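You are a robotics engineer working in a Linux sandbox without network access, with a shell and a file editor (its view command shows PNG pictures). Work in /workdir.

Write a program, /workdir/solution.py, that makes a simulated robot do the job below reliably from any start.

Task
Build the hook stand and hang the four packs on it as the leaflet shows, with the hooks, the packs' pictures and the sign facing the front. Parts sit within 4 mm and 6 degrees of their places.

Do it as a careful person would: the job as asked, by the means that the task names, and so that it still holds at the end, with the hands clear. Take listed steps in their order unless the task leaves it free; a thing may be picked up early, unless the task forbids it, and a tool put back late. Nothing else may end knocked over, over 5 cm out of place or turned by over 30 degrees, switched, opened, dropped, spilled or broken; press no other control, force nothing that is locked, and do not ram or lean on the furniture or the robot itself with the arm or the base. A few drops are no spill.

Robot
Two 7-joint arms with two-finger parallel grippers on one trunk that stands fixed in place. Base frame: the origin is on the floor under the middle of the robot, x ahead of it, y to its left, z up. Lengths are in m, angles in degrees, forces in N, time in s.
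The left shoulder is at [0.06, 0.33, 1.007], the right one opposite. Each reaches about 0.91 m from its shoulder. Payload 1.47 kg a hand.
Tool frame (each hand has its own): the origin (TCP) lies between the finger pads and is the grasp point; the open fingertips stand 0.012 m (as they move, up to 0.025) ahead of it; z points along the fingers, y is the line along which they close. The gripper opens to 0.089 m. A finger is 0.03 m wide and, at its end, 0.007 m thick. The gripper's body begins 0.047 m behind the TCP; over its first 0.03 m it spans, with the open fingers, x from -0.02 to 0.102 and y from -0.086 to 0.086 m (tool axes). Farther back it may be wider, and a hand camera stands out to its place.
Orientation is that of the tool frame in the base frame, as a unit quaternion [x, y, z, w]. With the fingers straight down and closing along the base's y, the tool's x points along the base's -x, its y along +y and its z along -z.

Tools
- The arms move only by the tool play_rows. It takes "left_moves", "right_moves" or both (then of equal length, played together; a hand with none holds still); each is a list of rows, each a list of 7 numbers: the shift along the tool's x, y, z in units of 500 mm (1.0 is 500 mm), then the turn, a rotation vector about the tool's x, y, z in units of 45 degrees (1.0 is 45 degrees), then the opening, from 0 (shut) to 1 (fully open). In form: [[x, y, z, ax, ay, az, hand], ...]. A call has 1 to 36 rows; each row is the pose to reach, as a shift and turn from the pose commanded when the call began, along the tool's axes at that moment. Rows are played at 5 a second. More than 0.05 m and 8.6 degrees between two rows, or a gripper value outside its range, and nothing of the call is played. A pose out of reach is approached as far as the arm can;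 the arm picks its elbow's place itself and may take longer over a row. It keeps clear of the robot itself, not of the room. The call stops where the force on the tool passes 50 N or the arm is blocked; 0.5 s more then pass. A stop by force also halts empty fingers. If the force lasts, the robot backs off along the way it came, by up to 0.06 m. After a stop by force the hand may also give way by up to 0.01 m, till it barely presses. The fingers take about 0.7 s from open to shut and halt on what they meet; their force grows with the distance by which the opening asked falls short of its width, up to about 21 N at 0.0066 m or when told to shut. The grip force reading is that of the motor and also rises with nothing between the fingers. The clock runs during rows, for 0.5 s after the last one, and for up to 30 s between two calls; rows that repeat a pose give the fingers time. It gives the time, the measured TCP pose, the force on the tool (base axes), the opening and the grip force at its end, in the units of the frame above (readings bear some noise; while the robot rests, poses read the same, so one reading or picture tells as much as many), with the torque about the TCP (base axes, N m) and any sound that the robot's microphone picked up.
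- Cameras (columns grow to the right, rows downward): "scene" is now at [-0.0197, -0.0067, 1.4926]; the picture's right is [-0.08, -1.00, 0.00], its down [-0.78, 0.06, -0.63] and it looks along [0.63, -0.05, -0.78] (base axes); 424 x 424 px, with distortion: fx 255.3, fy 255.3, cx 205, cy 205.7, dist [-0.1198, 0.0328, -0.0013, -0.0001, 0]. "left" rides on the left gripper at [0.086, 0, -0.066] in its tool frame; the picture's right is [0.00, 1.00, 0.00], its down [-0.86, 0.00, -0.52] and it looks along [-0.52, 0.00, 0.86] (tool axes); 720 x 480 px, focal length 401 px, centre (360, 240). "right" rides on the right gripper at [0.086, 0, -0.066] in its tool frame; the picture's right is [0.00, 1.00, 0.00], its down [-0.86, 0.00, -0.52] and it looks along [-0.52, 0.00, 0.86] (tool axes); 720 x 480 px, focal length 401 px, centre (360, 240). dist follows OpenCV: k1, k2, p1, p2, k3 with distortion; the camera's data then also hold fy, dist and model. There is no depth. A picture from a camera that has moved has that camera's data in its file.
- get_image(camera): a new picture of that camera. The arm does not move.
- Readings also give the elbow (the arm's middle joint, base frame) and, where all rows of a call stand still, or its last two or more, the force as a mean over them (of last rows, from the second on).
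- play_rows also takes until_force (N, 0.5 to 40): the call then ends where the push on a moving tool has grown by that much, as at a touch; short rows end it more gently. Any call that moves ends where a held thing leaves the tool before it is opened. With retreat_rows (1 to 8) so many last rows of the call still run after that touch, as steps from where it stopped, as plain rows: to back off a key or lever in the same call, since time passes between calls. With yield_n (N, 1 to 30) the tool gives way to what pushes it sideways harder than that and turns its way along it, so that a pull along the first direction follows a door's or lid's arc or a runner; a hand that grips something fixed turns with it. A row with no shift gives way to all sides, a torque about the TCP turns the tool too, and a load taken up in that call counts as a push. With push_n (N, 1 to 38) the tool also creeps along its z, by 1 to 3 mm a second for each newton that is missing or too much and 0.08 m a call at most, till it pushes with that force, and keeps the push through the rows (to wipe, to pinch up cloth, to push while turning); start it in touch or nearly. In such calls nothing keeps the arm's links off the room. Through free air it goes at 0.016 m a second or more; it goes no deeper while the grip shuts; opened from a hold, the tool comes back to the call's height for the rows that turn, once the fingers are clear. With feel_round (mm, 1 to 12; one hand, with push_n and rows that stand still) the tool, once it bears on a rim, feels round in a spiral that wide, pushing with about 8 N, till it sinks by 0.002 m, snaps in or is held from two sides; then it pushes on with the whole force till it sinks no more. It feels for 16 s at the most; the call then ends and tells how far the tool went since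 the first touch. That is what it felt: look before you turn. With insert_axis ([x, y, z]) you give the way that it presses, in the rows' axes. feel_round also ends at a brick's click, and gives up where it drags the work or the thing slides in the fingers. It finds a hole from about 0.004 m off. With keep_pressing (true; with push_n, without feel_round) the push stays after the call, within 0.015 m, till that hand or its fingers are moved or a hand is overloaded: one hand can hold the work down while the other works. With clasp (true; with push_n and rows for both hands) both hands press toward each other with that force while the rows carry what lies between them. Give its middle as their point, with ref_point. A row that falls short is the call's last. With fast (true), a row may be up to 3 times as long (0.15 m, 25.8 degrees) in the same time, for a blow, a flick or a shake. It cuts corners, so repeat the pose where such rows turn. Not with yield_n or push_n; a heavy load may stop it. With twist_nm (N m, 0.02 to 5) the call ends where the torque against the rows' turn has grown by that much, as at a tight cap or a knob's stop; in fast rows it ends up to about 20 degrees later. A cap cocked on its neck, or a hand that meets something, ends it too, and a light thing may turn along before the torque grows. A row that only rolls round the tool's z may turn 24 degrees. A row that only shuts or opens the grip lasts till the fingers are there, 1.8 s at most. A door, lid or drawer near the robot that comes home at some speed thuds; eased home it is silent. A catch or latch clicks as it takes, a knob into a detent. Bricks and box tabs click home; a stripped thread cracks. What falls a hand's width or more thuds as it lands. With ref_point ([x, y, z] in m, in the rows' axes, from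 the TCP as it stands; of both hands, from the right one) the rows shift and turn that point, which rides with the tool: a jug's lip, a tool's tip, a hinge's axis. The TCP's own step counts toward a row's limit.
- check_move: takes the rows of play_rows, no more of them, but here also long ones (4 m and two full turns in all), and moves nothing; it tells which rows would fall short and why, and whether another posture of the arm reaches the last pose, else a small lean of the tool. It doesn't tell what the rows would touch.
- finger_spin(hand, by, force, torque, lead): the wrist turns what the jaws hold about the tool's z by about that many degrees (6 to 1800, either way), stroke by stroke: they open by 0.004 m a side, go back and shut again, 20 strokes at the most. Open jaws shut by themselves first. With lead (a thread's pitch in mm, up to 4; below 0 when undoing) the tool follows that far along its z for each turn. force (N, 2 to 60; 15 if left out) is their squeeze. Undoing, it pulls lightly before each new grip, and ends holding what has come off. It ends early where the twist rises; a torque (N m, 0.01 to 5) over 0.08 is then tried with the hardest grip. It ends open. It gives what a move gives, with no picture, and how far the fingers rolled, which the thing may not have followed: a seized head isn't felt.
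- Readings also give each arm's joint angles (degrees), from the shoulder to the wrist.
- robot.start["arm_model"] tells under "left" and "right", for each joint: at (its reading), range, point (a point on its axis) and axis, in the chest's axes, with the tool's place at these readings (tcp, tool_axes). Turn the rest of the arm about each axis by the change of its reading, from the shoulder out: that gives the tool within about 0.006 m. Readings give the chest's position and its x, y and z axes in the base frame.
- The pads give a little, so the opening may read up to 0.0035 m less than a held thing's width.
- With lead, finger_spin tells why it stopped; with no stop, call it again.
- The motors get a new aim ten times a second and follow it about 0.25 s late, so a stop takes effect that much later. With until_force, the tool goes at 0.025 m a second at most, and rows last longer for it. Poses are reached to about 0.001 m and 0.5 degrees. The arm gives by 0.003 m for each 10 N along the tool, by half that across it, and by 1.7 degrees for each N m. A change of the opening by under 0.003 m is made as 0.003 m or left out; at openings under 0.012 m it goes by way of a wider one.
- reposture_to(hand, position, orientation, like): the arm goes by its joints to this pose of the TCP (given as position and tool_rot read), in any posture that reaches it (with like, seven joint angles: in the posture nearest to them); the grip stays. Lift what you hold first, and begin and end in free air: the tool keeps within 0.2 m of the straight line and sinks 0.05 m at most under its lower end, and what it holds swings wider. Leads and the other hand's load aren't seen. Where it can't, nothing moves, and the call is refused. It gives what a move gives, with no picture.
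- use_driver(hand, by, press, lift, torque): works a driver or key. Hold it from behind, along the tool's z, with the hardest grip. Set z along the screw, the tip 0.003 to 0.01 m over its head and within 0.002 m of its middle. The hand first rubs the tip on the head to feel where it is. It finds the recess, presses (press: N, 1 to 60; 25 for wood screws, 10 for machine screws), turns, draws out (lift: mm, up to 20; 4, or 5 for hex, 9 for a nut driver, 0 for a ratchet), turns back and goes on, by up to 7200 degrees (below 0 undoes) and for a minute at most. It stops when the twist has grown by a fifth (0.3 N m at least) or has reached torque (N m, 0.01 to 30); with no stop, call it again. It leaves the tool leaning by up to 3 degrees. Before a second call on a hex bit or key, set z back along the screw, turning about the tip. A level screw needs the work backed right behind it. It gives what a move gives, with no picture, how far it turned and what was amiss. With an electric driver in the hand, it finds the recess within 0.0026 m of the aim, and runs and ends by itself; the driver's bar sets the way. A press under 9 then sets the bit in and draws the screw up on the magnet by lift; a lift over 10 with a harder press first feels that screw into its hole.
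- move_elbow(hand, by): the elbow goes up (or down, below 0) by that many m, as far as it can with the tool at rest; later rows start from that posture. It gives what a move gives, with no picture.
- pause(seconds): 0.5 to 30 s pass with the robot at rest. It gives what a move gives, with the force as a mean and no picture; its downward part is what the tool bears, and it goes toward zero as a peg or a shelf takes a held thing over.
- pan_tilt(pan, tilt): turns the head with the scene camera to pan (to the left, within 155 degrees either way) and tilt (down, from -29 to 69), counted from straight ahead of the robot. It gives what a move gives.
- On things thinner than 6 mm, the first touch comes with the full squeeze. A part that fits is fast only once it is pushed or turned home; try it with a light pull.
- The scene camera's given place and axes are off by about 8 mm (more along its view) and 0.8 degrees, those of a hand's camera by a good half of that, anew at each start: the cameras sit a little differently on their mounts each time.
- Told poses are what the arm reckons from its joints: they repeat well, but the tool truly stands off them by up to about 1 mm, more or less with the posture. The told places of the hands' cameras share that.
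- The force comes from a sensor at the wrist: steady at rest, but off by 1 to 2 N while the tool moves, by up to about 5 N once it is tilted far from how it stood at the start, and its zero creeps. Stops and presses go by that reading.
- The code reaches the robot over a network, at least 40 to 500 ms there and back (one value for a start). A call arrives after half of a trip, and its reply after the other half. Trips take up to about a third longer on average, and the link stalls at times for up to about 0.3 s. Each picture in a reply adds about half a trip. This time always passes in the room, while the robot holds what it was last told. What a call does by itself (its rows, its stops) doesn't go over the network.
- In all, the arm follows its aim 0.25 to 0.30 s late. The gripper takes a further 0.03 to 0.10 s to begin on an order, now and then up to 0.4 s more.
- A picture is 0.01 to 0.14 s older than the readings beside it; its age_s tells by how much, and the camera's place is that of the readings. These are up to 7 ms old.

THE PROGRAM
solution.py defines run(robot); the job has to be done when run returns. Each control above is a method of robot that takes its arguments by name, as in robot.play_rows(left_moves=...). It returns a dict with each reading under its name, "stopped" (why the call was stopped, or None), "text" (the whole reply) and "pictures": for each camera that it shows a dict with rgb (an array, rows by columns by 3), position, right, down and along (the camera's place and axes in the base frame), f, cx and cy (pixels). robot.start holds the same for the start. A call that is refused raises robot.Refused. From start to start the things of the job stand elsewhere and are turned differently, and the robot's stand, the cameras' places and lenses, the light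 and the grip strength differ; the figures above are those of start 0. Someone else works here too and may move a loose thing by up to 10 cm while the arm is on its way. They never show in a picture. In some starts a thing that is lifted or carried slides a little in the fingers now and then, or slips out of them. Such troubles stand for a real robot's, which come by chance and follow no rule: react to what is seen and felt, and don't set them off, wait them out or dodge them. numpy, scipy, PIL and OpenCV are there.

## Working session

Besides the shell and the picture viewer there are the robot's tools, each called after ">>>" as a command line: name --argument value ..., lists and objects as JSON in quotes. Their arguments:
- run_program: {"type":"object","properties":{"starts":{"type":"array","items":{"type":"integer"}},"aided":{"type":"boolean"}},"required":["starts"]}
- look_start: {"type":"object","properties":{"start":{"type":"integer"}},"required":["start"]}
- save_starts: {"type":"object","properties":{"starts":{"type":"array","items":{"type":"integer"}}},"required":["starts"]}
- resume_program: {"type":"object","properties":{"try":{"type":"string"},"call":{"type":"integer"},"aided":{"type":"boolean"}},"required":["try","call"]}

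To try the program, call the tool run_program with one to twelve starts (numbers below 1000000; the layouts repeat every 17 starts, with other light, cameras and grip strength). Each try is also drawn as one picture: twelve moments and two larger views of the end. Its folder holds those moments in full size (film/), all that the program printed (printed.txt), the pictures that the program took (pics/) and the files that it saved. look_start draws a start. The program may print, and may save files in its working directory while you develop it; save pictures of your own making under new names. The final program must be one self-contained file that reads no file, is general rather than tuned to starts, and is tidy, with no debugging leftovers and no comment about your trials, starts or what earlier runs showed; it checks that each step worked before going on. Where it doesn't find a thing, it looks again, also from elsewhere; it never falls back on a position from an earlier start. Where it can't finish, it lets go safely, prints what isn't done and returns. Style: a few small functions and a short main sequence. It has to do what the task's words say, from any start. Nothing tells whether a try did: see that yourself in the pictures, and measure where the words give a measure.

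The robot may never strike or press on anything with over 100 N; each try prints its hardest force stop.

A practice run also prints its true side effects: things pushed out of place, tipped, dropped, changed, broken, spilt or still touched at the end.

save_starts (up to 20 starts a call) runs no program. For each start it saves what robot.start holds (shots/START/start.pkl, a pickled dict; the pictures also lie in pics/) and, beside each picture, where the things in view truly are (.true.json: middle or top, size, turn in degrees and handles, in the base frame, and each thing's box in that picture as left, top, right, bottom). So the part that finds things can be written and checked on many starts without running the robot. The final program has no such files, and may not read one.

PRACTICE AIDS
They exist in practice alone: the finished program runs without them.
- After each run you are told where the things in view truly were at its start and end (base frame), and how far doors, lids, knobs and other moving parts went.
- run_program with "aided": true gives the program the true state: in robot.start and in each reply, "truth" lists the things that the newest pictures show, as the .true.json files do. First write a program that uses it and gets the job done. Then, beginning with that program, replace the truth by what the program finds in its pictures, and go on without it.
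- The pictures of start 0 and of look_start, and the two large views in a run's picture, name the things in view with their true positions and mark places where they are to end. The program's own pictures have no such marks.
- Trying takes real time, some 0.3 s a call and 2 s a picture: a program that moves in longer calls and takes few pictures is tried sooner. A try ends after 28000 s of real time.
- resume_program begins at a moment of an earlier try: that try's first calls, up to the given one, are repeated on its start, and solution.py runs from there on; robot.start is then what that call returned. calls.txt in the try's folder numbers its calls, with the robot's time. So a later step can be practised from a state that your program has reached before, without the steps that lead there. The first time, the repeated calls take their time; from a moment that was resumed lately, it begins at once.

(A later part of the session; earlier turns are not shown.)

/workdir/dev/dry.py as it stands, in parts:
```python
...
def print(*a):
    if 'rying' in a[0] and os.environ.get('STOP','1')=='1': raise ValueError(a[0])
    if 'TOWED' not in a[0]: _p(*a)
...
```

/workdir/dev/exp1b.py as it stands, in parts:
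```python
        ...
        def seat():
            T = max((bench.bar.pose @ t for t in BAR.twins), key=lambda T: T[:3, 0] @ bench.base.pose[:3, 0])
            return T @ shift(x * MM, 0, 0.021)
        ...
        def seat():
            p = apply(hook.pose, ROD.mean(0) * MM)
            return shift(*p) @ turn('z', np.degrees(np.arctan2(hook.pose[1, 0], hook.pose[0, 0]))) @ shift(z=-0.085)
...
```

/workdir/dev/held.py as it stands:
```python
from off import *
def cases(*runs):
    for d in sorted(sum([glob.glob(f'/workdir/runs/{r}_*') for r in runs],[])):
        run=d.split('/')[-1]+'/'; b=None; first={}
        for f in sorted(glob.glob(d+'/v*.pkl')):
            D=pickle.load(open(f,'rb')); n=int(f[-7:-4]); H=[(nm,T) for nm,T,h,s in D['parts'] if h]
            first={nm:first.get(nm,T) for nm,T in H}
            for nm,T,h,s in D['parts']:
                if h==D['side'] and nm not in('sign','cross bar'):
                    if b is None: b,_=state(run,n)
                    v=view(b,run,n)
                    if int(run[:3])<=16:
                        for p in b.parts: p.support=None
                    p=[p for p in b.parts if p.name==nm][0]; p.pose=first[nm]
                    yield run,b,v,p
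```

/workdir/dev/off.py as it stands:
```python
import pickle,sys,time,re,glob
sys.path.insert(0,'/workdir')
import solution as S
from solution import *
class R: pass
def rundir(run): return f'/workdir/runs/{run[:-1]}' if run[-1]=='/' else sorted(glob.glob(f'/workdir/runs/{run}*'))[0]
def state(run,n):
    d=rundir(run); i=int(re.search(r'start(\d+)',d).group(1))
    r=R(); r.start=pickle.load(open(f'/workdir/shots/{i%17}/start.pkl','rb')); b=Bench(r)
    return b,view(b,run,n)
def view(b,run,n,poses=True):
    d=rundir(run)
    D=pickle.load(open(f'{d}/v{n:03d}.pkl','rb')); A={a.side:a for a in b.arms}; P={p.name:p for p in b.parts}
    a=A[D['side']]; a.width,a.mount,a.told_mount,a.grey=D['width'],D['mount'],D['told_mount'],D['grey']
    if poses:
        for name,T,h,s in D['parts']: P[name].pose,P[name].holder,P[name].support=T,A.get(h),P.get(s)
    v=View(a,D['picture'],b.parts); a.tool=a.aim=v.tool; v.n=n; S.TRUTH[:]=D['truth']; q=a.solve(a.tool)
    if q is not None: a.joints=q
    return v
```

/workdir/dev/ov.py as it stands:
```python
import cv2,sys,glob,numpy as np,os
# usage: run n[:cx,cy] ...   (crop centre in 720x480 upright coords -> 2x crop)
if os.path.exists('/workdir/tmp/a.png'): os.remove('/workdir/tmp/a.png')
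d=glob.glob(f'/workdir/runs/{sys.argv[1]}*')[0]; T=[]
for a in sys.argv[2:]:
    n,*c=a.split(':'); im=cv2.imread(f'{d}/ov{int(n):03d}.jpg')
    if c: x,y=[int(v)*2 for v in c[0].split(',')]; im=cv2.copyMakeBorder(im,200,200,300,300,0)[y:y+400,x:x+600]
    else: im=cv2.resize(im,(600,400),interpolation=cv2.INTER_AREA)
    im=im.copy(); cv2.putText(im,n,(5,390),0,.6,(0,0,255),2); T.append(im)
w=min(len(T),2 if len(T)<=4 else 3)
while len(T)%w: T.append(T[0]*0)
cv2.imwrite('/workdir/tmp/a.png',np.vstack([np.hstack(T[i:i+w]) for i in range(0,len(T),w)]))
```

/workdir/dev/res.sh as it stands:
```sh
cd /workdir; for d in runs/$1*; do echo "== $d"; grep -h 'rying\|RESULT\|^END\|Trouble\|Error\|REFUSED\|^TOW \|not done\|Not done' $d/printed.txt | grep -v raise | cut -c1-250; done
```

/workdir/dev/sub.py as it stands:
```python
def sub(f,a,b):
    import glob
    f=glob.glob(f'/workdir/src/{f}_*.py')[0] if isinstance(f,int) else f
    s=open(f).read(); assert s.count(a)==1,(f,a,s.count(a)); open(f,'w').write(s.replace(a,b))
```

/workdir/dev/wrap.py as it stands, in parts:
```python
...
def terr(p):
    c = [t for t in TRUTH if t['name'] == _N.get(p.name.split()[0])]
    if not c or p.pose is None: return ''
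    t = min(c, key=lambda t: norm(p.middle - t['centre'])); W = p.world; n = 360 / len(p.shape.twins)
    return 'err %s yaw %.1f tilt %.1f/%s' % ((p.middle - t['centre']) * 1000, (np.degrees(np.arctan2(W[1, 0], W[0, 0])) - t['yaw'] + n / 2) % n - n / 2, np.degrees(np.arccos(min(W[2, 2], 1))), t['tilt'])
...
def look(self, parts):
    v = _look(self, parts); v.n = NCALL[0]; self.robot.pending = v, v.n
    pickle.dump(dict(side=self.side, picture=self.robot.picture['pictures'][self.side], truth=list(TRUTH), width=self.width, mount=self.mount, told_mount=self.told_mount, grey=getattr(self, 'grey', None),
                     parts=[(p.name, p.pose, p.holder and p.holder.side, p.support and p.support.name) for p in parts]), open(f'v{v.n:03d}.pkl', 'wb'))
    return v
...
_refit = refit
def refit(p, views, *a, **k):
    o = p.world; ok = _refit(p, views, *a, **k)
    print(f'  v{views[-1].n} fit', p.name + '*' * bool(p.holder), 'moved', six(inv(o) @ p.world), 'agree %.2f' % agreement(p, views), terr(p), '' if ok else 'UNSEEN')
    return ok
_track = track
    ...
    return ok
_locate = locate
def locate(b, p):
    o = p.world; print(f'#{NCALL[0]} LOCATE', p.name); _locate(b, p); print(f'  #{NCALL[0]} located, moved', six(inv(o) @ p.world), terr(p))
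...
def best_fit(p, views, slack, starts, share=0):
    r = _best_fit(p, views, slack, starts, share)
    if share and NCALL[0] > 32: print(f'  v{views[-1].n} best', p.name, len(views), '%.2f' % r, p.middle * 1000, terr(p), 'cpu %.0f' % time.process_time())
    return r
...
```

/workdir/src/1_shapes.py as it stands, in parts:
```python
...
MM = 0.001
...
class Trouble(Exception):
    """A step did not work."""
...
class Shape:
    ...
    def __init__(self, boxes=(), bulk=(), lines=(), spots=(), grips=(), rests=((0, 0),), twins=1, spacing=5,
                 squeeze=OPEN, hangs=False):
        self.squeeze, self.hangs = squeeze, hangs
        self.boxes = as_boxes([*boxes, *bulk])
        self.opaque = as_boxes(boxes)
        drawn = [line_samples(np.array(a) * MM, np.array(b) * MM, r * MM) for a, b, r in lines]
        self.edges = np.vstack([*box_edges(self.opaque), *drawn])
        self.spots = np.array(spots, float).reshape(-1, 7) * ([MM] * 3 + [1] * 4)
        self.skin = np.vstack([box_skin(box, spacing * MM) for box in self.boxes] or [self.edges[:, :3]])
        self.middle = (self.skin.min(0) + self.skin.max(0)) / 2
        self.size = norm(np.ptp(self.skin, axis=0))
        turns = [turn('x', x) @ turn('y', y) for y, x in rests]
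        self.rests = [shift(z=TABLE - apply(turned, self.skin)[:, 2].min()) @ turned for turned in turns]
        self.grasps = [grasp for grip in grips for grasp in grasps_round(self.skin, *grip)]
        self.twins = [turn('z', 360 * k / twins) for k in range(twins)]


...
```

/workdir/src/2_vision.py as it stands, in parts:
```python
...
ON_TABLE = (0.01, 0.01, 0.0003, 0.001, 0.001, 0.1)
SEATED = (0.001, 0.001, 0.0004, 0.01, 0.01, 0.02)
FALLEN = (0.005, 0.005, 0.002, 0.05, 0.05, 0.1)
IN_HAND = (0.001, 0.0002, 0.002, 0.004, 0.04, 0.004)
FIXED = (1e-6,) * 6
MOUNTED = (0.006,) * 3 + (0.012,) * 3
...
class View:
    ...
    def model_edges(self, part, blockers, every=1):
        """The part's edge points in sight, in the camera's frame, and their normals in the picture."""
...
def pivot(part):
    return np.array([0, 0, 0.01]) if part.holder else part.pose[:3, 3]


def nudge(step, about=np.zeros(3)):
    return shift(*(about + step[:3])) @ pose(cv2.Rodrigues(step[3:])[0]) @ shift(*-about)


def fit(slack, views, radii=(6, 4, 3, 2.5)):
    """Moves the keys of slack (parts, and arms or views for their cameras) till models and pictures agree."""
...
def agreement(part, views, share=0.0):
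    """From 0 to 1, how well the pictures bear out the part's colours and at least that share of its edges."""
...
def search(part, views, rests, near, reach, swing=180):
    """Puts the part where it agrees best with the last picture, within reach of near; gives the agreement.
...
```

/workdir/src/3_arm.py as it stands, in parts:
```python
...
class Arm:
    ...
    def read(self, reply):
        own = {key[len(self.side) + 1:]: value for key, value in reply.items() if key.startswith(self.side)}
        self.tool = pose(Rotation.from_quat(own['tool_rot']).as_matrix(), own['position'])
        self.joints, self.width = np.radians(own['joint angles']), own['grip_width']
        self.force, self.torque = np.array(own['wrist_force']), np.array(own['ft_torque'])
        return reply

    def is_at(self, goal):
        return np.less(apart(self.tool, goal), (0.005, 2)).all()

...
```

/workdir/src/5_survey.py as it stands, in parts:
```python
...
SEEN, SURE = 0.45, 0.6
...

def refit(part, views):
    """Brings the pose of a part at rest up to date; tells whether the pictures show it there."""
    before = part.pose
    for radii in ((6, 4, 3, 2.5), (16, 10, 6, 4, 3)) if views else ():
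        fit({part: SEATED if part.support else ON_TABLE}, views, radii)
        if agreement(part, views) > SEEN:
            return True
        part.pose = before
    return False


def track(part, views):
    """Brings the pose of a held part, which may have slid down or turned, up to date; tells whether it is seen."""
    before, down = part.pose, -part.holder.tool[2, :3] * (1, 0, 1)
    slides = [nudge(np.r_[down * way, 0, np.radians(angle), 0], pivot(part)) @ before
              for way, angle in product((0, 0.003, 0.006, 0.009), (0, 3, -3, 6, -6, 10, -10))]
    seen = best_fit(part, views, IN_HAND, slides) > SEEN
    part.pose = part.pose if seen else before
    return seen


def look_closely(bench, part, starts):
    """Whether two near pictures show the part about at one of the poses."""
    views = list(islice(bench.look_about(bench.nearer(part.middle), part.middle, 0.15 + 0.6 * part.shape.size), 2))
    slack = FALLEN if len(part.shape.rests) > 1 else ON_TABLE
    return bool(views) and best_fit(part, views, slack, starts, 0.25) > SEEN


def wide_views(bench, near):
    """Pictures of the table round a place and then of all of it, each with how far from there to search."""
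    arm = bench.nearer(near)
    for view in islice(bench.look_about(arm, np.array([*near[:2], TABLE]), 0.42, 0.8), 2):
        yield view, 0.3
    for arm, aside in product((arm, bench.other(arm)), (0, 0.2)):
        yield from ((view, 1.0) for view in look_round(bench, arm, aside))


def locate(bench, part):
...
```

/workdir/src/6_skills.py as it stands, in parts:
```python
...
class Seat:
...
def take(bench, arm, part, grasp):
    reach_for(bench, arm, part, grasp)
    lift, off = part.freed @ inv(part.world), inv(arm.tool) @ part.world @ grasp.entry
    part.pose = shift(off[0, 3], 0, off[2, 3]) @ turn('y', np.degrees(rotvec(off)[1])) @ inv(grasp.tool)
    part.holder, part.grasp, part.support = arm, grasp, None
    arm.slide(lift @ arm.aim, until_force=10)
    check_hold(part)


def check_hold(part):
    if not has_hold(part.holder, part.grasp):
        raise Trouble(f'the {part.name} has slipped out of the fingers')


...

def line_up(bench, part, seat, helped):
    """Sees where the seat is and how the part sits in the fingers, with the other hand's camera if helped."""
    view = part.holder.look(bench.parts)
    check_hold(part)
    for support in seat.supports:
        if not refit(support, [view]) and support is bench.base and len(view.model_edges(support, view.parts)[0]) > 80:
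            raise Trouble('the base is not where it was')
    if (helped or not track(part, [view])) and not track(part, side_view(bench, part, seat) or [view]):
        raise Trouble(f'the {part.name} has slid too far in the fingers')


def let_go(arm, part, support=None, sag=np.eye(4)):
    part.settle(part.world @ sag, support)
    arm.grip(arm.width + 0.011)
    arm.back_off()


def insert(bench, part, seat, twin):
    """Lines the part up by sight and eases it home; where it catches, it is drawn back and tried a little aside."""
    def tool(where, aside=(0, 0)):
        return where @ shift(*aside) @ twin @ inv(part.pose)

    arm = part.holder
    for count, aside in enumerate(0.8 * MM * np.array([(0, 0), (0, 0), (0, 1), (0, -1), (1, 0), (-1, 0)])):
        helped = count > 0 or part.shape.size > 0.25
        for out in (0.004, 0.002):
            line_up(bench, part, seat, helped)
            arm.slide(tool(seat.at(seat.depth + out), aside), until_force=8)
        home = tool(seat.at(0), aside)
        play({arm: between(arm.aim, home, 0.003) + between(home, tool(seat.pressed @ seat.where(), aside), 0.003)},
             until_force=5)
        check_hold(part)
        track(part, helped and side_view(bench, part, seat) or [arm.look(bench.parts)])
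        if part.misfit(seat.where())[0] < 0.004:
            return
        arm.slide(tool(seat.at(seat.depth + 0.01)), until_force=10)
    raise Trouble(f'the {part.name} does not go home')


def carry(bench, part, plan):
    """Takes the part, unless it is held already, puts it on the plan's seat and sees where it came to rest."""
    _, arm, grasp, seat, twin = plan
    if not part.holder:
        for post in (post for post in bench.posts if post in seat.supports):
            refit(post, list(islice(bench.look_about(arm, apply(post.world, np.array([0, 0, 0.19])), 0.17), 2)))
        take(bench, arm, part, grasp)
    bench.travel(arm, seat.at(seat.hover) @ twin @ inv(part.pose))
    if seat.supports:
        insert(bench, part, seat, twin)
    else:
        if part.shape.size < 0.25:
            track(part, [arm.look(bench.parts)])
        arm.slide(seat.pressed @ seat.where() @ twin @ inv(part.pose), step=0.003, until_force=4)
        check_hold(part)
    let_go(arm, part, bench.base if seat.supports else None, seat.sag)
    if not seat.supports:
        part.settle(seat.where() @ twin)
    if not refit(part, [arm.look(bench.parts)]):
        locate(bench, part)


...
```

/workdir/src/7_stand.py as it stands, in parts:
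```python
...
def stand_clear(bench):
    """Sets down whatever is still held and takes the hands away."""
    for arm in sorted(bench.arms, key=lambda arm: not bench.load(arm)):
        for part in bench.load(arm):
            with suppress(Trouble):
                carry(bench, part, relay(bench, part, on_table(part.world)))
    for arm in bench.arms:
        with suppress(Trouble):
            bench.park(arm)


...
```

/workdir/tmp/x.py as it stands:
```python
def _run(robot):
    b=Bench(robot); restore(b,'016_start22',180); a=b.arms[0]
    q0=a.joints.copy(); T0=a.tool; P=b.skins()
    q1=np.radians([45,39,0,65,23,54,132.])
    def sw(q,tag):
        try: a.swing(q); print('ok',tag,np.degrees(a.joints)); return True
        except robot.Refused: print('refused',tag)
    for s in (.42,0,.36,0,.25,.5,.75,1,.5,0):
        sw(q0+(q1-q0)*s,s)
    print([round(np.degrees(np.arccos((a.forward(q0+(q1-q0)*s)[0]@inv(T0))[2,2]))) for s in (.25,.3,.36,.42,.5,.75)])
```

```bash
cd /workdir && cat > tmp/h2.py <<'EOF'
import sys; sys.path.insert(0,'/workdir/dev')
from held import *
out=[]; G=(0.0002,0.0001,0.0002,0.002,0.002,0.002)
for k,(run,b,v,p) in enumerate(cases('016','020')):
    if 'start16' in run or 'start19' in run: continue
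    p0=p.pose; down=-p.holder.tool[2,:3]*(1,0,1); row=[]
    for way,ang in((0,0),(2,0),(3,0),(5,0),(0,3),(0,-3),(0,6),(0,-6),(3,4),(3,-4)):
        p.pose=nudge(np.r_[-down*way*MM,0,np.radians(ang),0],pivot(p))@p0
        fit({p:G},[v],(3,2.5)); row.append(agreement(p,[v]))
    p.pose=p0; fit({p:IN_HAND},[v],(8,5,3,2.5)); row.append(agreement(p,[v]))
    out.append((p.name.split()[0 if 'pack' not in p.name else 1],run,v.n,row))
pickle.dump(out,open('/workdir/tmp/h2.pkl','wb'))
for k in('post','hook','pack'):
    A=np.array([o[3] for o in out if o[0]==k])*100; print(k,len(A)); print(np.rint(np.percentile(A,[5,25,50,75,95],axis=0)))
    print(np.rint(np.percentile(A[:,-1:]-A,[5,25,50,75,95],axis=0)))
EOF
python3 tmp/h2.py
```

```text
post 65
[[ 62.  43.  36.  18.  21.  17.  19.  11.  25.  27.  57.]
 [ 84.  64.  52.  52.  49.  38.  38.  20.  40.  36.  86.]
 [ 92.  83.  73.  73.  61.  58.  47.  32.  56.  48.  93.]
 [ 96.  87.  79.  80.  77.  67.  57.  54.  62.  54.  96.]
 [100.  92.  83.  86.  91.  94.  77.  67.  69.  64. 100.]]
[[-16.  -1.   6.   6.  -2.  -7.  10.  19.  15.  20.   0.]
 [ -4.   4.  13.  13.  15.  21.  30.  33.  27.  31.   0.]
 [ -0.  12.  19.  20.  25.  31.  43.  50.  33.  43.   0.]
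 [  3.  17.  24.  28.  38.  40.  49.  71.  44.  49.   0.]
 [ 13.  45.  47.  49.  56.  80.  61.  80.  66.  70.   0.]]
hook 98
[[65. 41. 40. 33. 46. 55. 45. 42. 42. 41. 80.]
 [82. 57. 48. 45. 63. 74. 52. 56. 58. 51. 89.]
 [88. 70. 58. 48. 76. 82. 60. 65. 71. 56. 92.]
 [93. 84. 67. 55. 90. 90. 71. 76. 80. 62. 95.]
 [97. 90. 85. 62. 97. 95. 86. 87. 84. 69. 99.]]
[[-4.  1.  7. 28. -2. -1.  7.  3.  7. 24.  0.]
 [ 0.  7. 20. 38.  1.  3. 20. 16. 12. 29.  0.]
 [ 2. 20. 35. 43. 13.  7. 30. 27. 17. 36.  0.]
 [ 8. 34. 42. 47. 27. 17. 38. 36. 34. 41.  0.]
 [27. 50. 50. 56. 44. 35. 47. 45. 49. 51.  0.]]
pack 81
[[ 40.  22.  22.  17.  25.  26.  19.  13.   1.  23.  67.]
 [ 80.  42.  34.  29.  32.  49.  25.  30.   7.  31.  85.]
 [ 89.  52.  43.  40.  38.  58.  29.  40.  13.  35.  91.]
 [ 95.  61.  51.  48.  44.  64.  33.  47.  18.  45.  96.]
 [ 99.  83.  62.  61.  56.  76.  46.  59.  33.  63. 100.]]
[[-7.  2. 19. 24. 15. 16. 23. 26. 50. 23.  0.]
 [-1. 28. 37. 42. 43. 22. 52. 42. 67. 39.  0.]
 [ 0. 38. 46. 49. 51. 32. 62. 52. 77. 54.  0.]
 [10. 47. 56. 60. 59. 39. 68. 60. 86. 61.  0.]
 [22. 57. 72. 77. 69. 52. 74. 78. 93. 68.  0.]]
```

```bash
cd /workdir && python3 dev/ov.py 020_start10 286:360,200 309:360,200 207:360,200 93:360,200
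```

```text
(no output)
```

View /workdir/tmp/a.png

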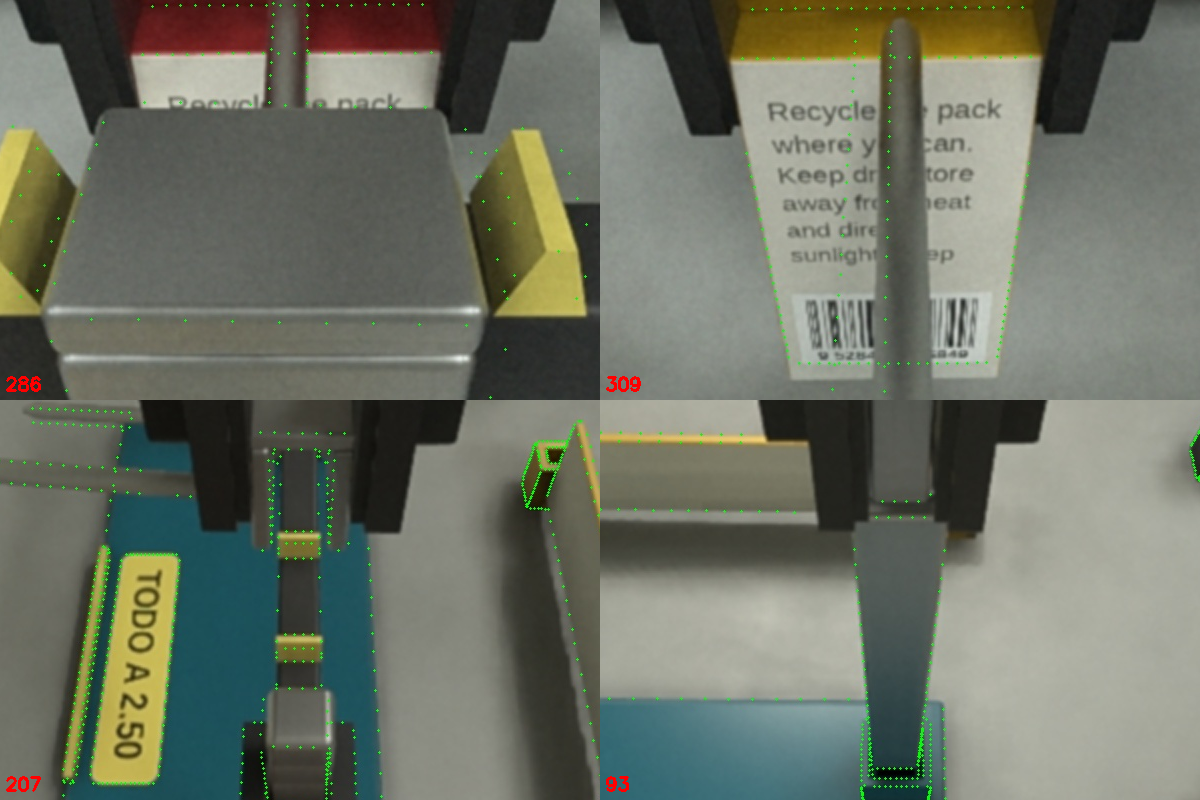

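```bash
cd /workdir && cat > tmp/e.py <<'EOF'
import sys; sys.path.insert(0,'/workdir/dev')
from sub import sub
sub(2,'''IN_HAND = (0.001, 0.0002, 0.002, 0.004, 0.04, 0.004)
''','''UNMOVED = (0.001, 0.001, 0.0002, 0.0005, 0.0005, 0.002)
GRIPPED = (0.0002, 0.0001, 0.0002, 0.002, 0.002, 0.002)
SLID = (0.001, 0.0002, 0.002, 0.004, 0.04, 0.004)
''')
s=open('/workdir/src/5_survey.py').read()
a=s.index('def refit'); b=s.index('def look_closely')
s=s[:a]+'''def refit(part, views):
    """Brings the pose of a part at rest up to date; tells whether the pictures show it there."""
    before, loose = part.pose, SEATED if part.support else ON_TABLE
    trials = ((loose if part.support else UNMOVED, (6, 4, 3, 2.5), SURE), (loose, (6, 4, 3, 2.5), SEEN),
              (loose, (16, 10, 6, 4, 3), SEEN))
    for slack, radii, enough in trials if views else ():
        fit({part: slack}, views, radii)
        if agreement(part, views) > enough:
            return True
        part.pose = before
    return False


def slides(part):
    """Poses of a held part after it has slid down or turned in the fingers."""
    down = -part.holder.tool[2, :3] * (1, 0, 1)
    return [nudge(np.r_[down * way, 0, np.radians(angle), 0], pivot(part)) @ part.pose
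            for way, angle in product((0, 0.003, 0.006, 0.009), (0, 3, -3, 6, -6, 10, -10))]


def sits_still(part, view):
    """Whether the holding hand's picture leaves no doubt that the part sits in the fingers as it did."""
    before = part.pose
    slid = best_fit(part, [view], SLID, slides(part))
    part.pose = before
    return best_fit(part, [view], GRIPPED, [before]) > max(SURE, slid - 0.12)


def track(part, views):
    """Brings the pose of a held part up to date; tells whether the pictures show it."""
    before = part.pose
    seen = best_fit(part, views, SLID, slides(part)) > SEEN
    part.pose = part.pose if seen else before
    return seen


'''+s[b:]
open('/workdir/src/5_survey.py','w').write(s)
s=open('/workdir/src/6_skills.py').read()
a=s.index('def line_up'); b=s.index('def let_go')
s=s[:a]+'''def watch(bench, part, seat, doubted):
    """Sees where the seat is and how the part sits in the fingers; in doubt, the other hand's camera helps."""
    view = part.holder.look(bench.parts)
    check_hold(part)
    for support in seat.supports:
        if not refit(support, [view]) and support is bench.base and len(view.model_edges(support, view.parts)[0]) > 80:
            raise Trouble('the base is not where it was')
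    if part.shape.is_long or doubted or not sits_still(part, view):
        views = side_view(bench, part, seat)
        if not track(part, views if views and part.shape.is_long else [*views, view]):
            raise Trouble(f'the {part.name} has slid too far in the fingers')


'''+s[b:]
open('/workdir/src/6_skills.py','w').write(s)
sub(6,'''        helped = count > 0 or part.shape.size > 0.25
''','')
sub(6,'line_up(bench, part, seat, helped)','watch(bench, part, seat, count > 0)')
sub(6,'''        check_hold(part)
        track(part, helped and side_view(bench, part, seat) or [arm.look(bench.parts)])
''','''        with suppress(Trouble):
            watch(bench, part, seat, not arm.is_at(home))
        check_hold(part)
''')
sub(6,'''        if part.shape.size < 0.25:
            track(part, [arm.look(bench.parts)])
''','''        if not part.shape.is_long:
            watch(bench, part, seat, False)
''')
sub(1,'''        self.size = norm(np.ptp(self.skin, axis=0))
''','''        self.size = norm(np.ptp(self.skin, axis=0))
        self.is_long = self.size > 0.25
''')
sub('/workdir/dev/wrap.py',"    o = p.world; ok = _refit(p, views, *a, **k)\n","    o = p.world; ok = _refit(p, views, *a, **k)\n    if not views: print('  NOVIEW', p.name); return ok\n")
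sub('/workdir/dev/wrap.py',"_locate = locate\n","""_sits_still = sits_still
def sits_still(p, v):
    ok = _sits_still(p, v); print(f'  v{v.n} still', p.name, 'agree %.2f' % agreement(p, [v]), terr(p), '' if ok else 'DOUBT')
    return ok and not FORCE
FORCE = False
_side_view = side_view
def side_view(*a):
    r = _side_view(*a)
    if not r: print('  NOSIDE')
    return r
_locate = locate
""")
EOF
python3 tmp/e.py && echo "FORCE = True" > tmp/x.py && sh dev/x.sh tmp/x.py; grep -n 'rying\|LOCATE\|located\|best' runs/020_start3/printed.txt runs/020_start0/printed.txt | sed 's/  */ /g' | cut -d: -f3- | cut -c1-150 | head -40
```

```text
Trying again: the right arm was stopped (right hand): the held thing left the tool; the commanded pose is now the measured one.
#75 LOCATE base
 v82 best base 2 0.92 [671.2 -56.9 765.7] err [0.2 0.1 0.7] yaw -0.1 tilt 0.2/0 cpu 40
 #82 located, moved [-0.4 0.1 -0. ][-0.1 -0.1 0. ] err [0.2 0.1 0.7] yaw -0.1 tilt 0.2/0
#82 LOCATE red pack
 v89 best red pack 2 0.08 [ 474.9 -354.6 828.5] err [ -8.1 -30.6 40.5] yaw -12.2 tilt 0.4/0 cpu 41
 v92 best red pack 1 0.87 [ 483.3 -323.9 788.4] err [0.3 0.1 0.4] yaw -0.3 tilt 0.0/0 cpu 43
 v98 best red pack 2 0.93 [ 483.4 -324.5 788.8] err [ 0.4 -0.5 0.8] yaw -0.3 tilt 0.1/0 cpu 43
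 #98 located, moved [ 7.8 29.5 -41.1][-0.3 0.2 15.4] err [ 0.4 -0.5 0.8] yaw -0.3 tilt 0.1/0
#127 LOCATE base
 v135 best base 2 0.90 [605.2 -65.3 765.7] err [ 0.2 -0.3 0.7] yaw 0.4 tilt 0.1/0 cpu 51
 #135 located, moved [1.4 0.4 0.7][-0.1 -0.1 0.1] err [ 0.2 -0.3 0.7] yaw 0.4 tilt 0.1/0
#145 LOCATE base
 v152 best base 2 0.27 [545.8 -90.9 765.3] err [-9.2 -1.9 0.3] yaw -4.5 tilt 0.0/0 cpu 51
 v155 best base 1 0.88 [555.3 -88.8 765.5] err [0.3 0.2 0.5] yaw -0.4 tilt 0.0/0 cpu 53
 v161 best base 2 0.90 [555. -88.6 765.6] err [-0. 0.4 0.6] yaw -0.4 tilt 0.1/0 cpu 53
 #161 located, moved [ 1.1 -11.7 0.6][-0.1 -0. 1.7] err [-0. 0.4 0.6] yaw -0.4 tilt 0.1/0
#114 LOCATE base
 v121 best base 2 0.23 [735.8 -91.1 765. ] err [-5.2 -5.1 -0. ] yaw 1.4 tilt 0.0/0 cpu 46
 v124 best base 1 0.82 [742.1 -86.4 765.1] err [ 1.1 -0.4 0.1] yaw -0.1 tilt 0.0/0 cpu 48
 v130 best base 2 0.87 [742. -86.4 765.2] err [ 1. -0.4 0.2] yaw -0.1 tilt 0.0/0 cpu 48
 #130 located, moved [ 2.3 -11.7 0.2][-0. -0. -0.5] err [ 1. -0.4 0.2] yaw -0.1 tilt 0.0/0
#140 LOCATE base
 v147 best base 2 0.84 [ 620.1 -103.8 765. ] err [ 0.1 -0.8 -0. ] yaw -0.5 tilt 0.1/0 cpu 49
 #147 located, moved [-6.5 -0.6 -0. ][-0.1 -0. -0.2] err [ 0.1 -0.8 -0. ] yaw -0.5 tilt 0.1/0
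Trying again: the base is not where it was.
#153 LOCATE base
 v162 best base 2 0.08 [624.2 -97.8 764.9] err [12.2 83.2 -0.1] yaw -0.5 tilt 0.1/0 cpu 51
 v165 best base 1 0.83 [ 612.9 -181.6 765.1] err [ 0.9 -0.6 0.1] yaw -0.4 tilt 0.0/0 cpu 53
 v171 best base 2 0.83 [ 612.7 -182.2 765.1] err [ 0.7 -1.2 0.1] yaw -0.5 tilt 0.1/0 cpu 53
 #171 located, moved [-78.7 -2.9 0.1][-0. 0. 0.] err [ 0.7 -1.2 0.1] yaw -0.5 tilt 0.1/0
#181 LOCATE base
 v188 best base 2 0.20 [561.7 -85.8 765.1] err [-12.3 0.2 0.1] yaw 4.7 tilt 0.0/0 cpu 58
 v191 best base 1 0.83 [574.3 -86.7 765.1] err [ 0.3 -0.7 0.1] yaw -0.5 tilt 0.0/0 cpu 59
 v197 best base 2 0.83 [574.1 -86.2 765.2] err [ 0.1 -0.2 0.2] yaw -0.5 tilt 0.1/0 cpu 60
 #197 located, moved [ -0.1 -13.3 0.2][-0.1 0. -3.8] err [ 0.1 -0.2 0.2] yaw -0.5 tilt 0.1/0
#224 LOCATE base
 v231 best base 2 0.44 [547.1 -90.8 764.9] err [-0.9 -0.8 -0.1] yaw -0.4 tilt 0.0/0 cpu 68
 v234 best base 1 0.84 [548.9 -91. 765.1] err [ 0.9 -1. 0.1] yaw 0.5 tilt 0.0/0 cpu 70
 v240 best base 2 0.83 [548.8 -90.5 765.2] err [ 0.8 -0.5 0.2] yaw 0.5 tilt 0.1/0 cpu 70
```

>>> run_program --starts '[16,19,0,13]' --aided true

```text
start 16: the program ran to its end; ended at 765 s after 383 calls; force stops 0; side effects: none; picture: runs/021_start16/film.png
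truly, at the start (base frame, m): stand base middle [0.71, 0.088, 0.765], turned -74.0 degrees; stand post middle [0.805, 0.441, 0.853], turned -94.0 degrees; stand post middle [0.799, 0.351, 0.853], turned -94.0 degrees; cross bar middle [0.574, 0.127, 0.753], turned -92.0 degrees; display hook middle [0.702, 0.474, 0.78], turned -94.0 degrees; display hook middle [0.699, 0.426, 0.78], turned -94.0 degrees; display hook middle [0.696, 0.378, 0.78], turned -94.0 degrees; display hook middle [0.693, 0.33, 0.78], turned -94.0 degrees; hair tie pack middle [0.715, -0.319, 0.788], turned 59.0 degrees; dental floss pack middle [0.666, -0.194, 0.788], turned -64.0 degrees; plaster pack middle [0.566, -0.145, 0.788], turned -133.0 degrees; lip balm pack middle [0.763, -0.203, 0.788], turned -92.0 degrees; offer sign middle [0.483, 0.007, 0.769], turned 97.0 degrees
truly, at the end (base frame, m): stand base middle [0.638, 0.136, 0.765], turned -51.0 degrees; stand post middle [0.578, 0.26, 0.849], turned -51.0 degrees; stand post middle [0.746, 0.049, 0.849], turned -141.0 degrees; cross bar middle [0.662, 0.155, 0.921], turned -51.0 degrees; display hook middle [0.702, 0.474, 0.78], turned -94.0 degrees; display hook middle [0.699, 0.427, 0.78], turned -94.0 degrees; display hook middle [0.515, 0.413, 0.746], turned 171.0 degrees; display hook middle [0.577, 0.212, 0.92], turned -51.0 degrees; hair tie pack middle [0.715, -0.319, 0.788], turned 59.0 degrees; dental floss pack middle [0.666, -0.194, 0.788], turned -64.0 degrees; plaster pack middle [0.566, -0.145, 0.788], turned -133.0 degrees; lip balm pack middle [0.763, -0.203, 0.788], turned -92.0 degrees; offer sign middle [0.483, 0.007, 0.769], turned 97.0 degrees

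start 19: the program ran to its end; ended at 810 s after 499 calls; force stops 0; side effects: none; picture: runs/021_start19/film.png
truly, at the start (base frame, m): stand base middle [0.665, 0.017, 0.765], turned -106.0 degrees; stand post middle [0.748, 0.406, 0.853], turned -66.0 degrees; stand post middle [0.785, 0.324, 0.853], turned -66.0 degrees; cross bar middle [0.523, -0.024, 0.753], turned 91.0 degrees; display hook middle [0.641, 0.387, 0.78], turned -66.0 degrees; display hook middle [0.661, 0.344, 0.78], turned -66.0 degrees; display hook middle [0.68, 0.3, 0.78], turned -66.0 degrees; display hook middle [0.7, 0.256, 0.78], turned -66.0 degrees; hair tie pack middle [0.493, -0.312, 0.788], turned -42.0 degrees; dental floss pack middle [0.776, -0.227, 0.788], turned -76.0 degrees; plaster pack middle [0.543, -0.207, 0.788], turned -134.0 degrees; lip balm pack middle [0.622, -0.29, 0.788], turned -68.0 degrees; offer sign middle [0.446, 0.047, 0.769], turned 80.0 degrees
truly, at the end (base frame, m): stand base middle [0.584, 0.013, 0.765], turned -106.0 degrees; stand post middle [0.65, 0.134, 0.849], turned -106.0 degrees; stand post middle [0.574, -0.125, 0.849], turned -106.0 degrees; cross bar middle [0.611, 0.005, 0.921], turned 74.0 degrees; display hook middle [0.554, -0.082, 0.919], turned -106.0 degrees; display hook middle [0.573, -0.017, 0.919], turned -106.0 degrees; display hook middle [0.591, 0.046, 0.919], turned -106.0 degrees; display hook middle [0.61, 0.109, 0.919], turned -106.0 degrees; hair tie pack middle [0.605, 0.11, 0.874], turned -106.0 degrees; dental floss pack middle [0.585, 0.047, 0.874], turned -106.0 degrees; plaster pack middle [0.566, -0.015, 0.874], turned -106.0 degrees; lip balm pack middle [0.547, -0.08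, 0.874], turned -106.0 degrees; offer sign middle [0.61, 0.005, 0.959], turned -106.0 degrees

start 0: the program ran to its end; ended at 1174 s after 635 calls; force stops 0; side effects: none; picture: runs/021_start0/film.png
truly, at the start (base frame, m): stand base middle [0.814, -0.133, 0.765], turned 122.0 degrees; stand post middle [0.625, 0.32, 0.853], turned -61.0 degrees; stand post middle [0.668, 0.241, 0.853], turned -61.0 degrees; cross bar middle [0.615, -0.059, 0.753], turned 80.0 degrees; display hook middle [0.519, 0.294, 0.78], turned -61.0 degrees; display hook middle [0.542, 0.251, 0.78], turned -61.0 degrees; display hook middle [0.565, 0.209, 0.78], turned -61.0 degrees; display hook middle [0.588, 0.167, 0.78], turned -61.0 degrees; hair tie pack middle [0.586, -0.497, 0.788], turned -73.0 degrees; dental floss pack middle [0.639, -0.285, 0.788], turned 177.0 degrees; plaster pack middle [0.553, -0.254, 0.788], turned -78.0 degrees; lip balm pack middle [0.663, -0.476, 0.788], turned -167.0 degrees; offer sign middle [0.503, -0.126, 0.769], turned 89.0 degrees; parts board middle [0.594, 0.252, 0.765], turned -61.0 degrees
truly, at the end (base frame, m): stand base middle [0.562, -0.078, 0.765], turned 104.0 degrees; stand post middle [0.566, -0.216, 0.849], turned -76.0 degrees; stand post middle [0.501, 0.046, 0.849], turned -76.0 degrees; cross bar middle [0.535, -0.085, 0.921], turned -76.0 degrees; display hook middle [0.541, 0.018, 0.919], turned 104.0 degrees; display hook middle [0.556, -0.046, 0.919], turned 104.0 degrees; display hook middle [0.572, -0.111, 0.919], turned 104.0 degrees; display hook middle [0.588, -0.175, 0.919], turned 104.0 degrees; hair tie pack middle [0.597, -0.172, 0.874], turned 104.0 degrees; dental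 floss pack middle [0.579, -0.108, 0.874], turned 104.0 degrees; plaster pack middle [0.564, -0.044, 0.874], turned 104.0 degrees; lip balm pack middle [0.546, 0.019, 0.874], turned 104.0 degrees; offer sign middle [0.535, -0.084, 0.959], turned 104.0 degrees

start 13: the program ran to its end; ended at 2860 s after 1645 calls; force stops 0; side effects: none; picture: runs/021_start13/film.png
truly, at the start (base frame, m): stand base middle [0.739, -0.115, 0.765], turned -90.0 degrees; stand post middle [0.679, 0.297, 0.853], turned -66.0 degrees; stand post middle [0.716, 0.215, 0.853], turned -66.0 degrees; cross bar middle [0.546, -0.114, 0.753], turned -103.0 degrees; display hook middle [0.572, 0.279, 0.78], turned -66.0 degrees; display hook middle [0.592, 0.235, 0.78], turned -66.0 degrees; display hook middle [0.611, 0.192, 0.78], turned -66.0 degrees; display hook middle [0.63, 0.148, 0.78], turned -66.0 degrees; hair tie pack middle [0.654, -0.346, 0.788], turned -85.0 degrees; dental floss pack middle [0.601, -0.355, 0.788], turned -90.0 degrees; plaster pack middle [0.535, -0.311, 0.788], turned -117.0 degrees; lip balm pack middle [0.715, -0.332, 0.788], turned -50.0 degrees; offer sign middle [0.453, -0.153, 0.769], turned -82.0 degrees; parts board middle [0.643, 0.232, 0.765], turned -66.0 degrees
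truly, at the end (base frame, m): stand base middle [0.486, -0.077, 0.765], turned -86.0 degrees; stand post middle [0.507, 0.059, 0.849], turned -86.0 degrees; stand post middle [0.524, -0.21, 0.849], turned -86.0 degrees; cross bar middle [0.514, -0.076, 0.921], turned -86.0 degrees; display hook middle [0.49, -0.177, 0.919], turned -86.0 degrees; display hook middle [0.486, -0.11, 0.919], turned -86.0 degrees; display hook middle [0.482, -0.044, 0.919], turned -86.0 degrees; display hook middle [0.478, 0.02, 0.919], turned -86.0 degrees; hair tie pack middle [0.471, 0.021, 0.874], turned -86.0 degrees; dental floss pack middle [0.478, -0.046, 0.874], turned -87.0 degrees; plaster pack middle [0.48, -0.11, 0.874], turned -86.0 degrees; lip balm pack middle [0.477, -0.178, 0.874], turned -86.0 degrees; offer sign middle [0.543, -0.476, 0.769], turned -30.0 degrees
```

```bash
cd /workdir; sh dev/res.sh 021; python3 dev/slides.py 021 | grep -v carries; cat > dev/tr.sh <<'EOF'
cd /workdir; for d in runs/$1*; do echo == $d NOSIDE $(grep -c NOSIDE $d/printed.txt) DOUBT $(grep -c DOUBT $d/printed.txt) of $(grep -c ' still ' $d/printed.txt); grep ' track \| still ' $d/printed.txt | sed 's/  */ /g' | python3 -c "
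import sys,re
for l in sys.stdin:
    m=re.search(r'err \[(.*?)\] yaw (\S+) tilt (\S+)/(\S+)',l)
    if not m: print(l.strip()[:110]); continue
    e=list(map(float,m.group(1).split()))
    if 'DOUBT' not in l and (max(map(abs,e))>2.2 or abs(float(m.group(3))-float(m.group(4)))>1.8 or 'UNSEEN' in l): print(re.sub('moved.*agree','',l.strip())[:130])
"; done
EOF
sh dev/tr.sh 021
```

```text
== runs/021_start0
TOW 212.12 [(0.135, 731.0, -80.0, 132), (-0.135, 614.0, -99.0, 85), (0.135, 574.0, -93.0, 102)] ['sign', 'cross bar', 'yellow pack', 'green pack']
TOW 5.09 [(0.135, 557.0, -74.0, 105)] []
TOW 0.66 [] []
RESULT OK post 0,-1,0/0/1 post 0,-1,0/0/1 bar 0,-2,0/0/2 hook -1,-1,-1/0/4 hook -1,-1,-1/0/4 hook 0,-1,-1/0/4 hook -1,-2,-1/0/4 pack -1,-3,-2/0/1 pack 0,-1,-2/0/1 pack 0,-2,-2/0/1 pack -1,0,-2/0/1 sign 1,-2,0/0/2
END calls 633 real 1221 cpu 175
== runs/021_start13
TOW 109.92 [(0.135, 675.0, -97.0, -117), (-0.135, 589.0, -96.0, -83), (0.135, 527.0, -75.0, -109)] ['sign', 'cross bar']
TOW 2.16 [(-0.135, 479.0, -80.0, -85)] []
TOW 0.34 [] []
Trying again: the purple pack is not to be seen.
Trying again: the purple pack is not to be seen.
Trying again: the purple pack is not to be seen.
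Trying again: the purple pack is not to be seen.
Trying again: the purple pack is not to be seen.
Trying again: the purple pack is not to be seen.
Trying again: the purple pack is not to be seen.
Trying again: the purple pack is not to be seen.
Stopped: the purple pack could not be put in its place. Not done: purple pack, sign.
RESULT BAD post 1,0,0/0/1 post 0,0,0/0/1 bar 1,-2,0/0/2 hook 2,-1,-1/0/5 hook 0,-1,-1/0/5 hook 0,-2,-1/0/5 hook 1,-2,-1/0/5 pack 0,-1,-2/0/3 pack 2,2,-2/-1/1 pack 0,0,-2/0/0 pack 1,-7,-2/0/0 sign 402,2,-190/56/0
END calls 1643 real 2566 cpu 407
== runs/021_start16
TOW 51.42 [(-0.135, 630.0, 137.0, -51)] ['cross bar']
TOW 0.63 [] []
Trying again: the left arm was stopped (left hand): the held thing left the tool; the commanded pose is now the measured one.
Trying again: the hook 2 is not where it was.
Trying again: the hook 2 is not where it was.
Trying again: the hook 2 is not where it was.
Trying again: the hook 2 is not where it was.
Trying again: the hook 2 is not where it was.
Trying again: the hook 2 is not where it was.
Trying again: the hook 2 is not where it was.
Stopped: the hook 2 could not be put in its place. Not done: hook 2, hook 3, hook 4, red pack, yellow pack, green pack, purple pack, sign.
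RESULT BAD post 1,0,0/0/0 post 0,0,0/0/0 bar 0,1,0/0/0 hook 2,0,0/0/2 hook -64,0,0/0/2 hook -130,0,0/0/2 hook -196,0,0/0/2 pack 503,-215,-88/110/0 pack 309,-176,-88/-13/0 pack 142,-223,-88/-82/0 pack 244,-105,-88/-41/0 sign 4,-232,-190/148/0
END calls 381 real 728 cpu 132
== runs/021_start19
TOW 60.73 [(-0.135, 617.0, 2.0, -87), (0.135, 574.0, 17.0, -106)] ['cross bar']
TOW 0.57 [] []
  REFUSED reposture_to it found no way there; nothing moved
RESULT OK post 0,-1,0/0/0 post 0,-1,0/0/1 bar 0,-2,0/0/2 hook 0,-2,-1/0/4 hook -1,-2,-1/0/4 hook -1,-2,-1/0/4 hook 1,-2,-1/0/4 pack 0,1,-2/0/1 pack 0,-1,-2/0/1 pack -1,-1,-2/0/1 pack 1,-1,-2/0/1 sign 0,-3,0/0/2
END calls 496 real 878 cpu 146
== runs/021_start0 NOSIDE 1 DOUBT 8 of 34
v345 track hook 3*  0.62 err [-0.1 3.2 -7. ] yaw 0.3 tilt 11.2/1 [-1.3 -1.1 -1.4][-0.2 0.2 0.1]
v350 track hook 3*  0.54 err [ 0. 0.8 -3.9] yaw 0.1 tilt 5.5/10 [-1.2 -0.6 -1.7][-0.2 0.1 0.3]
v361 track hook 3*  0.81 err [ 0.5 2.6 -3.2] yaw 0.0 tilt 3.3/1 [ 0.3 -0.4 -0.5][-0.2 0. 0.1]
v377 still hook 3 agree 0.74 err [0.3 1.1 0. ] yaw 0.0 tilt 0.4/3
v377 track hook 3*  0.69 err [ 0.1 2. -2.6] yaw 0.0 tilt 5.1/3 [-0.6 1.1 -0.6][-0. 0.1 -0. ]
v411 still hook 2 agree 0.85 err [ 0.9 0.8 -0.6] yaw 0.3 tilt 0.0/2
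v411 track hook 2*  0.63 err [ 1. 0.5 -0.1] yaw 0.3 tilt 0.1/2 [ 1.4 2.2 -0. ][0. 0. 0.1]
v445 track hook 1*  0.74 err [ 0.4 1.8 -3.2] yaw 0.4 tilt 0.7/0 [ 0.5 1.9 -0.9][-0. 0. 0.2]
v615 track sign*  0.73 err [ 1. -2.8 -0.6] yaw -0.3 tilt 0.2/0 [-2. 0.2 1.9][-0. -0. 0.4]
v626 track sign*  0.74 err [ 1.1 -3.4 -0.4] yaw -0.3 tilt 0.2/0 [-2.3 0.8 2.3][-0. -0.1 0.3]
== runs/021_start13 NOSIDE 0 DOUBT 3 of 30
v276 track hook 1*  0.65 err [-0.4 0.5 0.2] yaw -0.1 tilt 5.3/1 [-0.9 0.6 -0.2][ 0.1 0.2 -0.1]
v282 still hook 1 agree 0.89 err [-0.3 0.8 0.3] yaw -0.1 tilt 0.1/5
v282 track hook 1*  0.65 err [-0.3 0.5 0.6] yaw -0.0 tilt 0.2/5 [ 0.2 0.5 -0.1][-0. -0. 0.]
v288 still hook 1 agree 0.89 err [-1.1 0.2 -0. ] yaw -0.0 tilt 0.4/4
v288 track hook 1*  0.66 err [-1.3 2.3 -1. ] yaw 0.0 tilt 4.9/4 [ 0.6 0.3 -0.3][-0. -0. 0.]
v309 track hook 2*  0.65 err [-0.5 -0.9 1.1] yaw -0.5 tilt 3.2/0 [-1.5 1.3 -0.9][0.1 0.2 0.1]
v315 still hook 2 agree 0.96 err [-0.2 -1. 1.2] yaw -0.4 tilt 0.1/3
v315 track hook 2*  0.82 err [-0.2 -1.2 1. ] yaw -0.4 tilt 0.1/3 [-1.6 1.8 -1. ][0.2 0.3 0. ]
v321 still hook 2 agree 0.99 err [-0.6 -1.7 0.9] yaw -0.4 tilt 0.3/3
v354 still hook 3 agree 0.90 err [-1.1 -1.6 1.5] yaw 0.0 tilt 0.2/3
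v354 track hook 3*  0.62 err [-1.1 -1.6 1.4] yaw 0.0 tilt 0.2/3 [-1.3 2.1 -1.6][0.2 0.3 0.1]
v381 track hook 4*  0.90 err [-0.3 0. 1.1] yaw -0.2 tilt 6.5/1 [-0.9 2.4 -1.5][0.2 0.2 0.1]
v387 still hook 4 agree 0.95 err [-0.9 0.1 1. ] yaw -0.3 tilt 0.2/5
v387 track hook 4*  0.65 err [-1. -0.4 0.7] yaw -0.3 tilt 0.1/5 [-1.1 2.1 -1.7][0.1 0.3 0.1]
v484 track yellow pack*  0.64 err [-0.4 0.2 1.3] yaw -0.3 tilt 2.0/0 [ 1.5 -0.7 -2. ][-0.1 -0.1 -0.1]
v524 track purple pack*  0.07 err [8.1 0.1 1.7] yaw -0.4 tilt 0.3/1 UNSEEN [ 0.6 0.5 -1.4][ 0. 0.4 -0.2]
== runs/021_start16 NOSIDE 0 DOUBT 3 of 9
v188 track hook 1*  0.65 err [ 0. -0. 0.] yaw 0.0 tilt 4.1/1 [-0.3 1.3 -0.1][ 0. -0.1 -0.2]
v194 still hook 1 agree 0.96 err [-0.1 -0.1 0.6] yaw -0.6 tilt 0.0/4
v194 track hook 1*  0.66 err [-0.3 0.1 1.1] yaw -0.6 tilt 1.0/4 [-0.2 1.3 0.3][ 0. -0.2 -0.1]
== runs/021_start19 NOSIDE 0 DOUBT 5 of 30
v104 track post 2*  0.65 err [-1.2 0.5 -2.5] yaw 0.3 tilt 0.2/0 [0.7 0.7 0.1][-0.2 0.1 0. ]
v110 track post 2*  0.64 err [-1.8 0.5 -2.3] yaw 0.3 tilt 0.2/0 [0.8 0.7 0.1][-0.2 0.1 0. ]
v130 still post 1 agree 0.61 err [ 0.6 0.4 19.7] yaw 0.1 tilt 0.0/0
v130 track post 1*  0.54 err [0.1 0.4 8.8] yaw 0.1 tilt 0.2/0 [-0.3 0.9 0.9][-0. 0.1 0.1]
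v206 still hook 2 agree 0.92 err [0.1 0.1 0.5] yaw -0.3 tilt 0.4/3
v206 track hook 2*  0.64 err [0.2 0.1 0.5] yaw -0.3 tilt 0.4/3 [0.5 2. 1.5][0.1 0.1 0. ]
v228 track hook 3*  0.83 err [0.2 0.5 1. ] yaw -0.4 tilt 2.9/1 [1.2 1.9 0.7][0.1 0. 0.1]
v234 still hook 3 agree 0.91 err [-0.4 1.3 0.7] yaw -0.3 tilt 0.2/4
v234 track hook 3*  0.86 err [-0.3 1.3 0.7] yaw -0.3 tilt 0.6/4 [0.8 1.7 0.6][0.1 0. 0.2]
v240 still hook 3 agree 0.94 err [0.8 1.3 1. ] yaw -0.4 tilt 0.2/4
v240 track hook 3*  0.66 err [0.6 0.7 0.6] yaw -0.4 tilt 0.5/4 [0.6 2.1 0.8][0.1 0.1 0.1]
v301 still hook 4 agree 0.91 err [0.8 1.2 0.6] yaw -0.3 tilt 0.1/2
v301 track hook 4*  0.91 err [0.9 1.3 0.5] yaw -0.4 tilt 7.6/2 [1.9 1.9 0.8][-0. -0.1 0. ]
v307 still hook 4 agree 0.96 err [0.5 1.9 0.2] yaw -0.1 tilt 0.5/6
v307 track hook 4*  0.90 err [0.6 1.8 0.2] yaw -0.1 tilt 0.8/6 [2.3 1.7 0.5][-0. -0.2 -0. ]
v374 track purple pack*  0.39 err [ 0.4 -0.6 0.5] yaw -0.0 tilt 0.1/0 UNSEEN [0.4 0.9 0.5][ 0.1 -0. -0.1]
```

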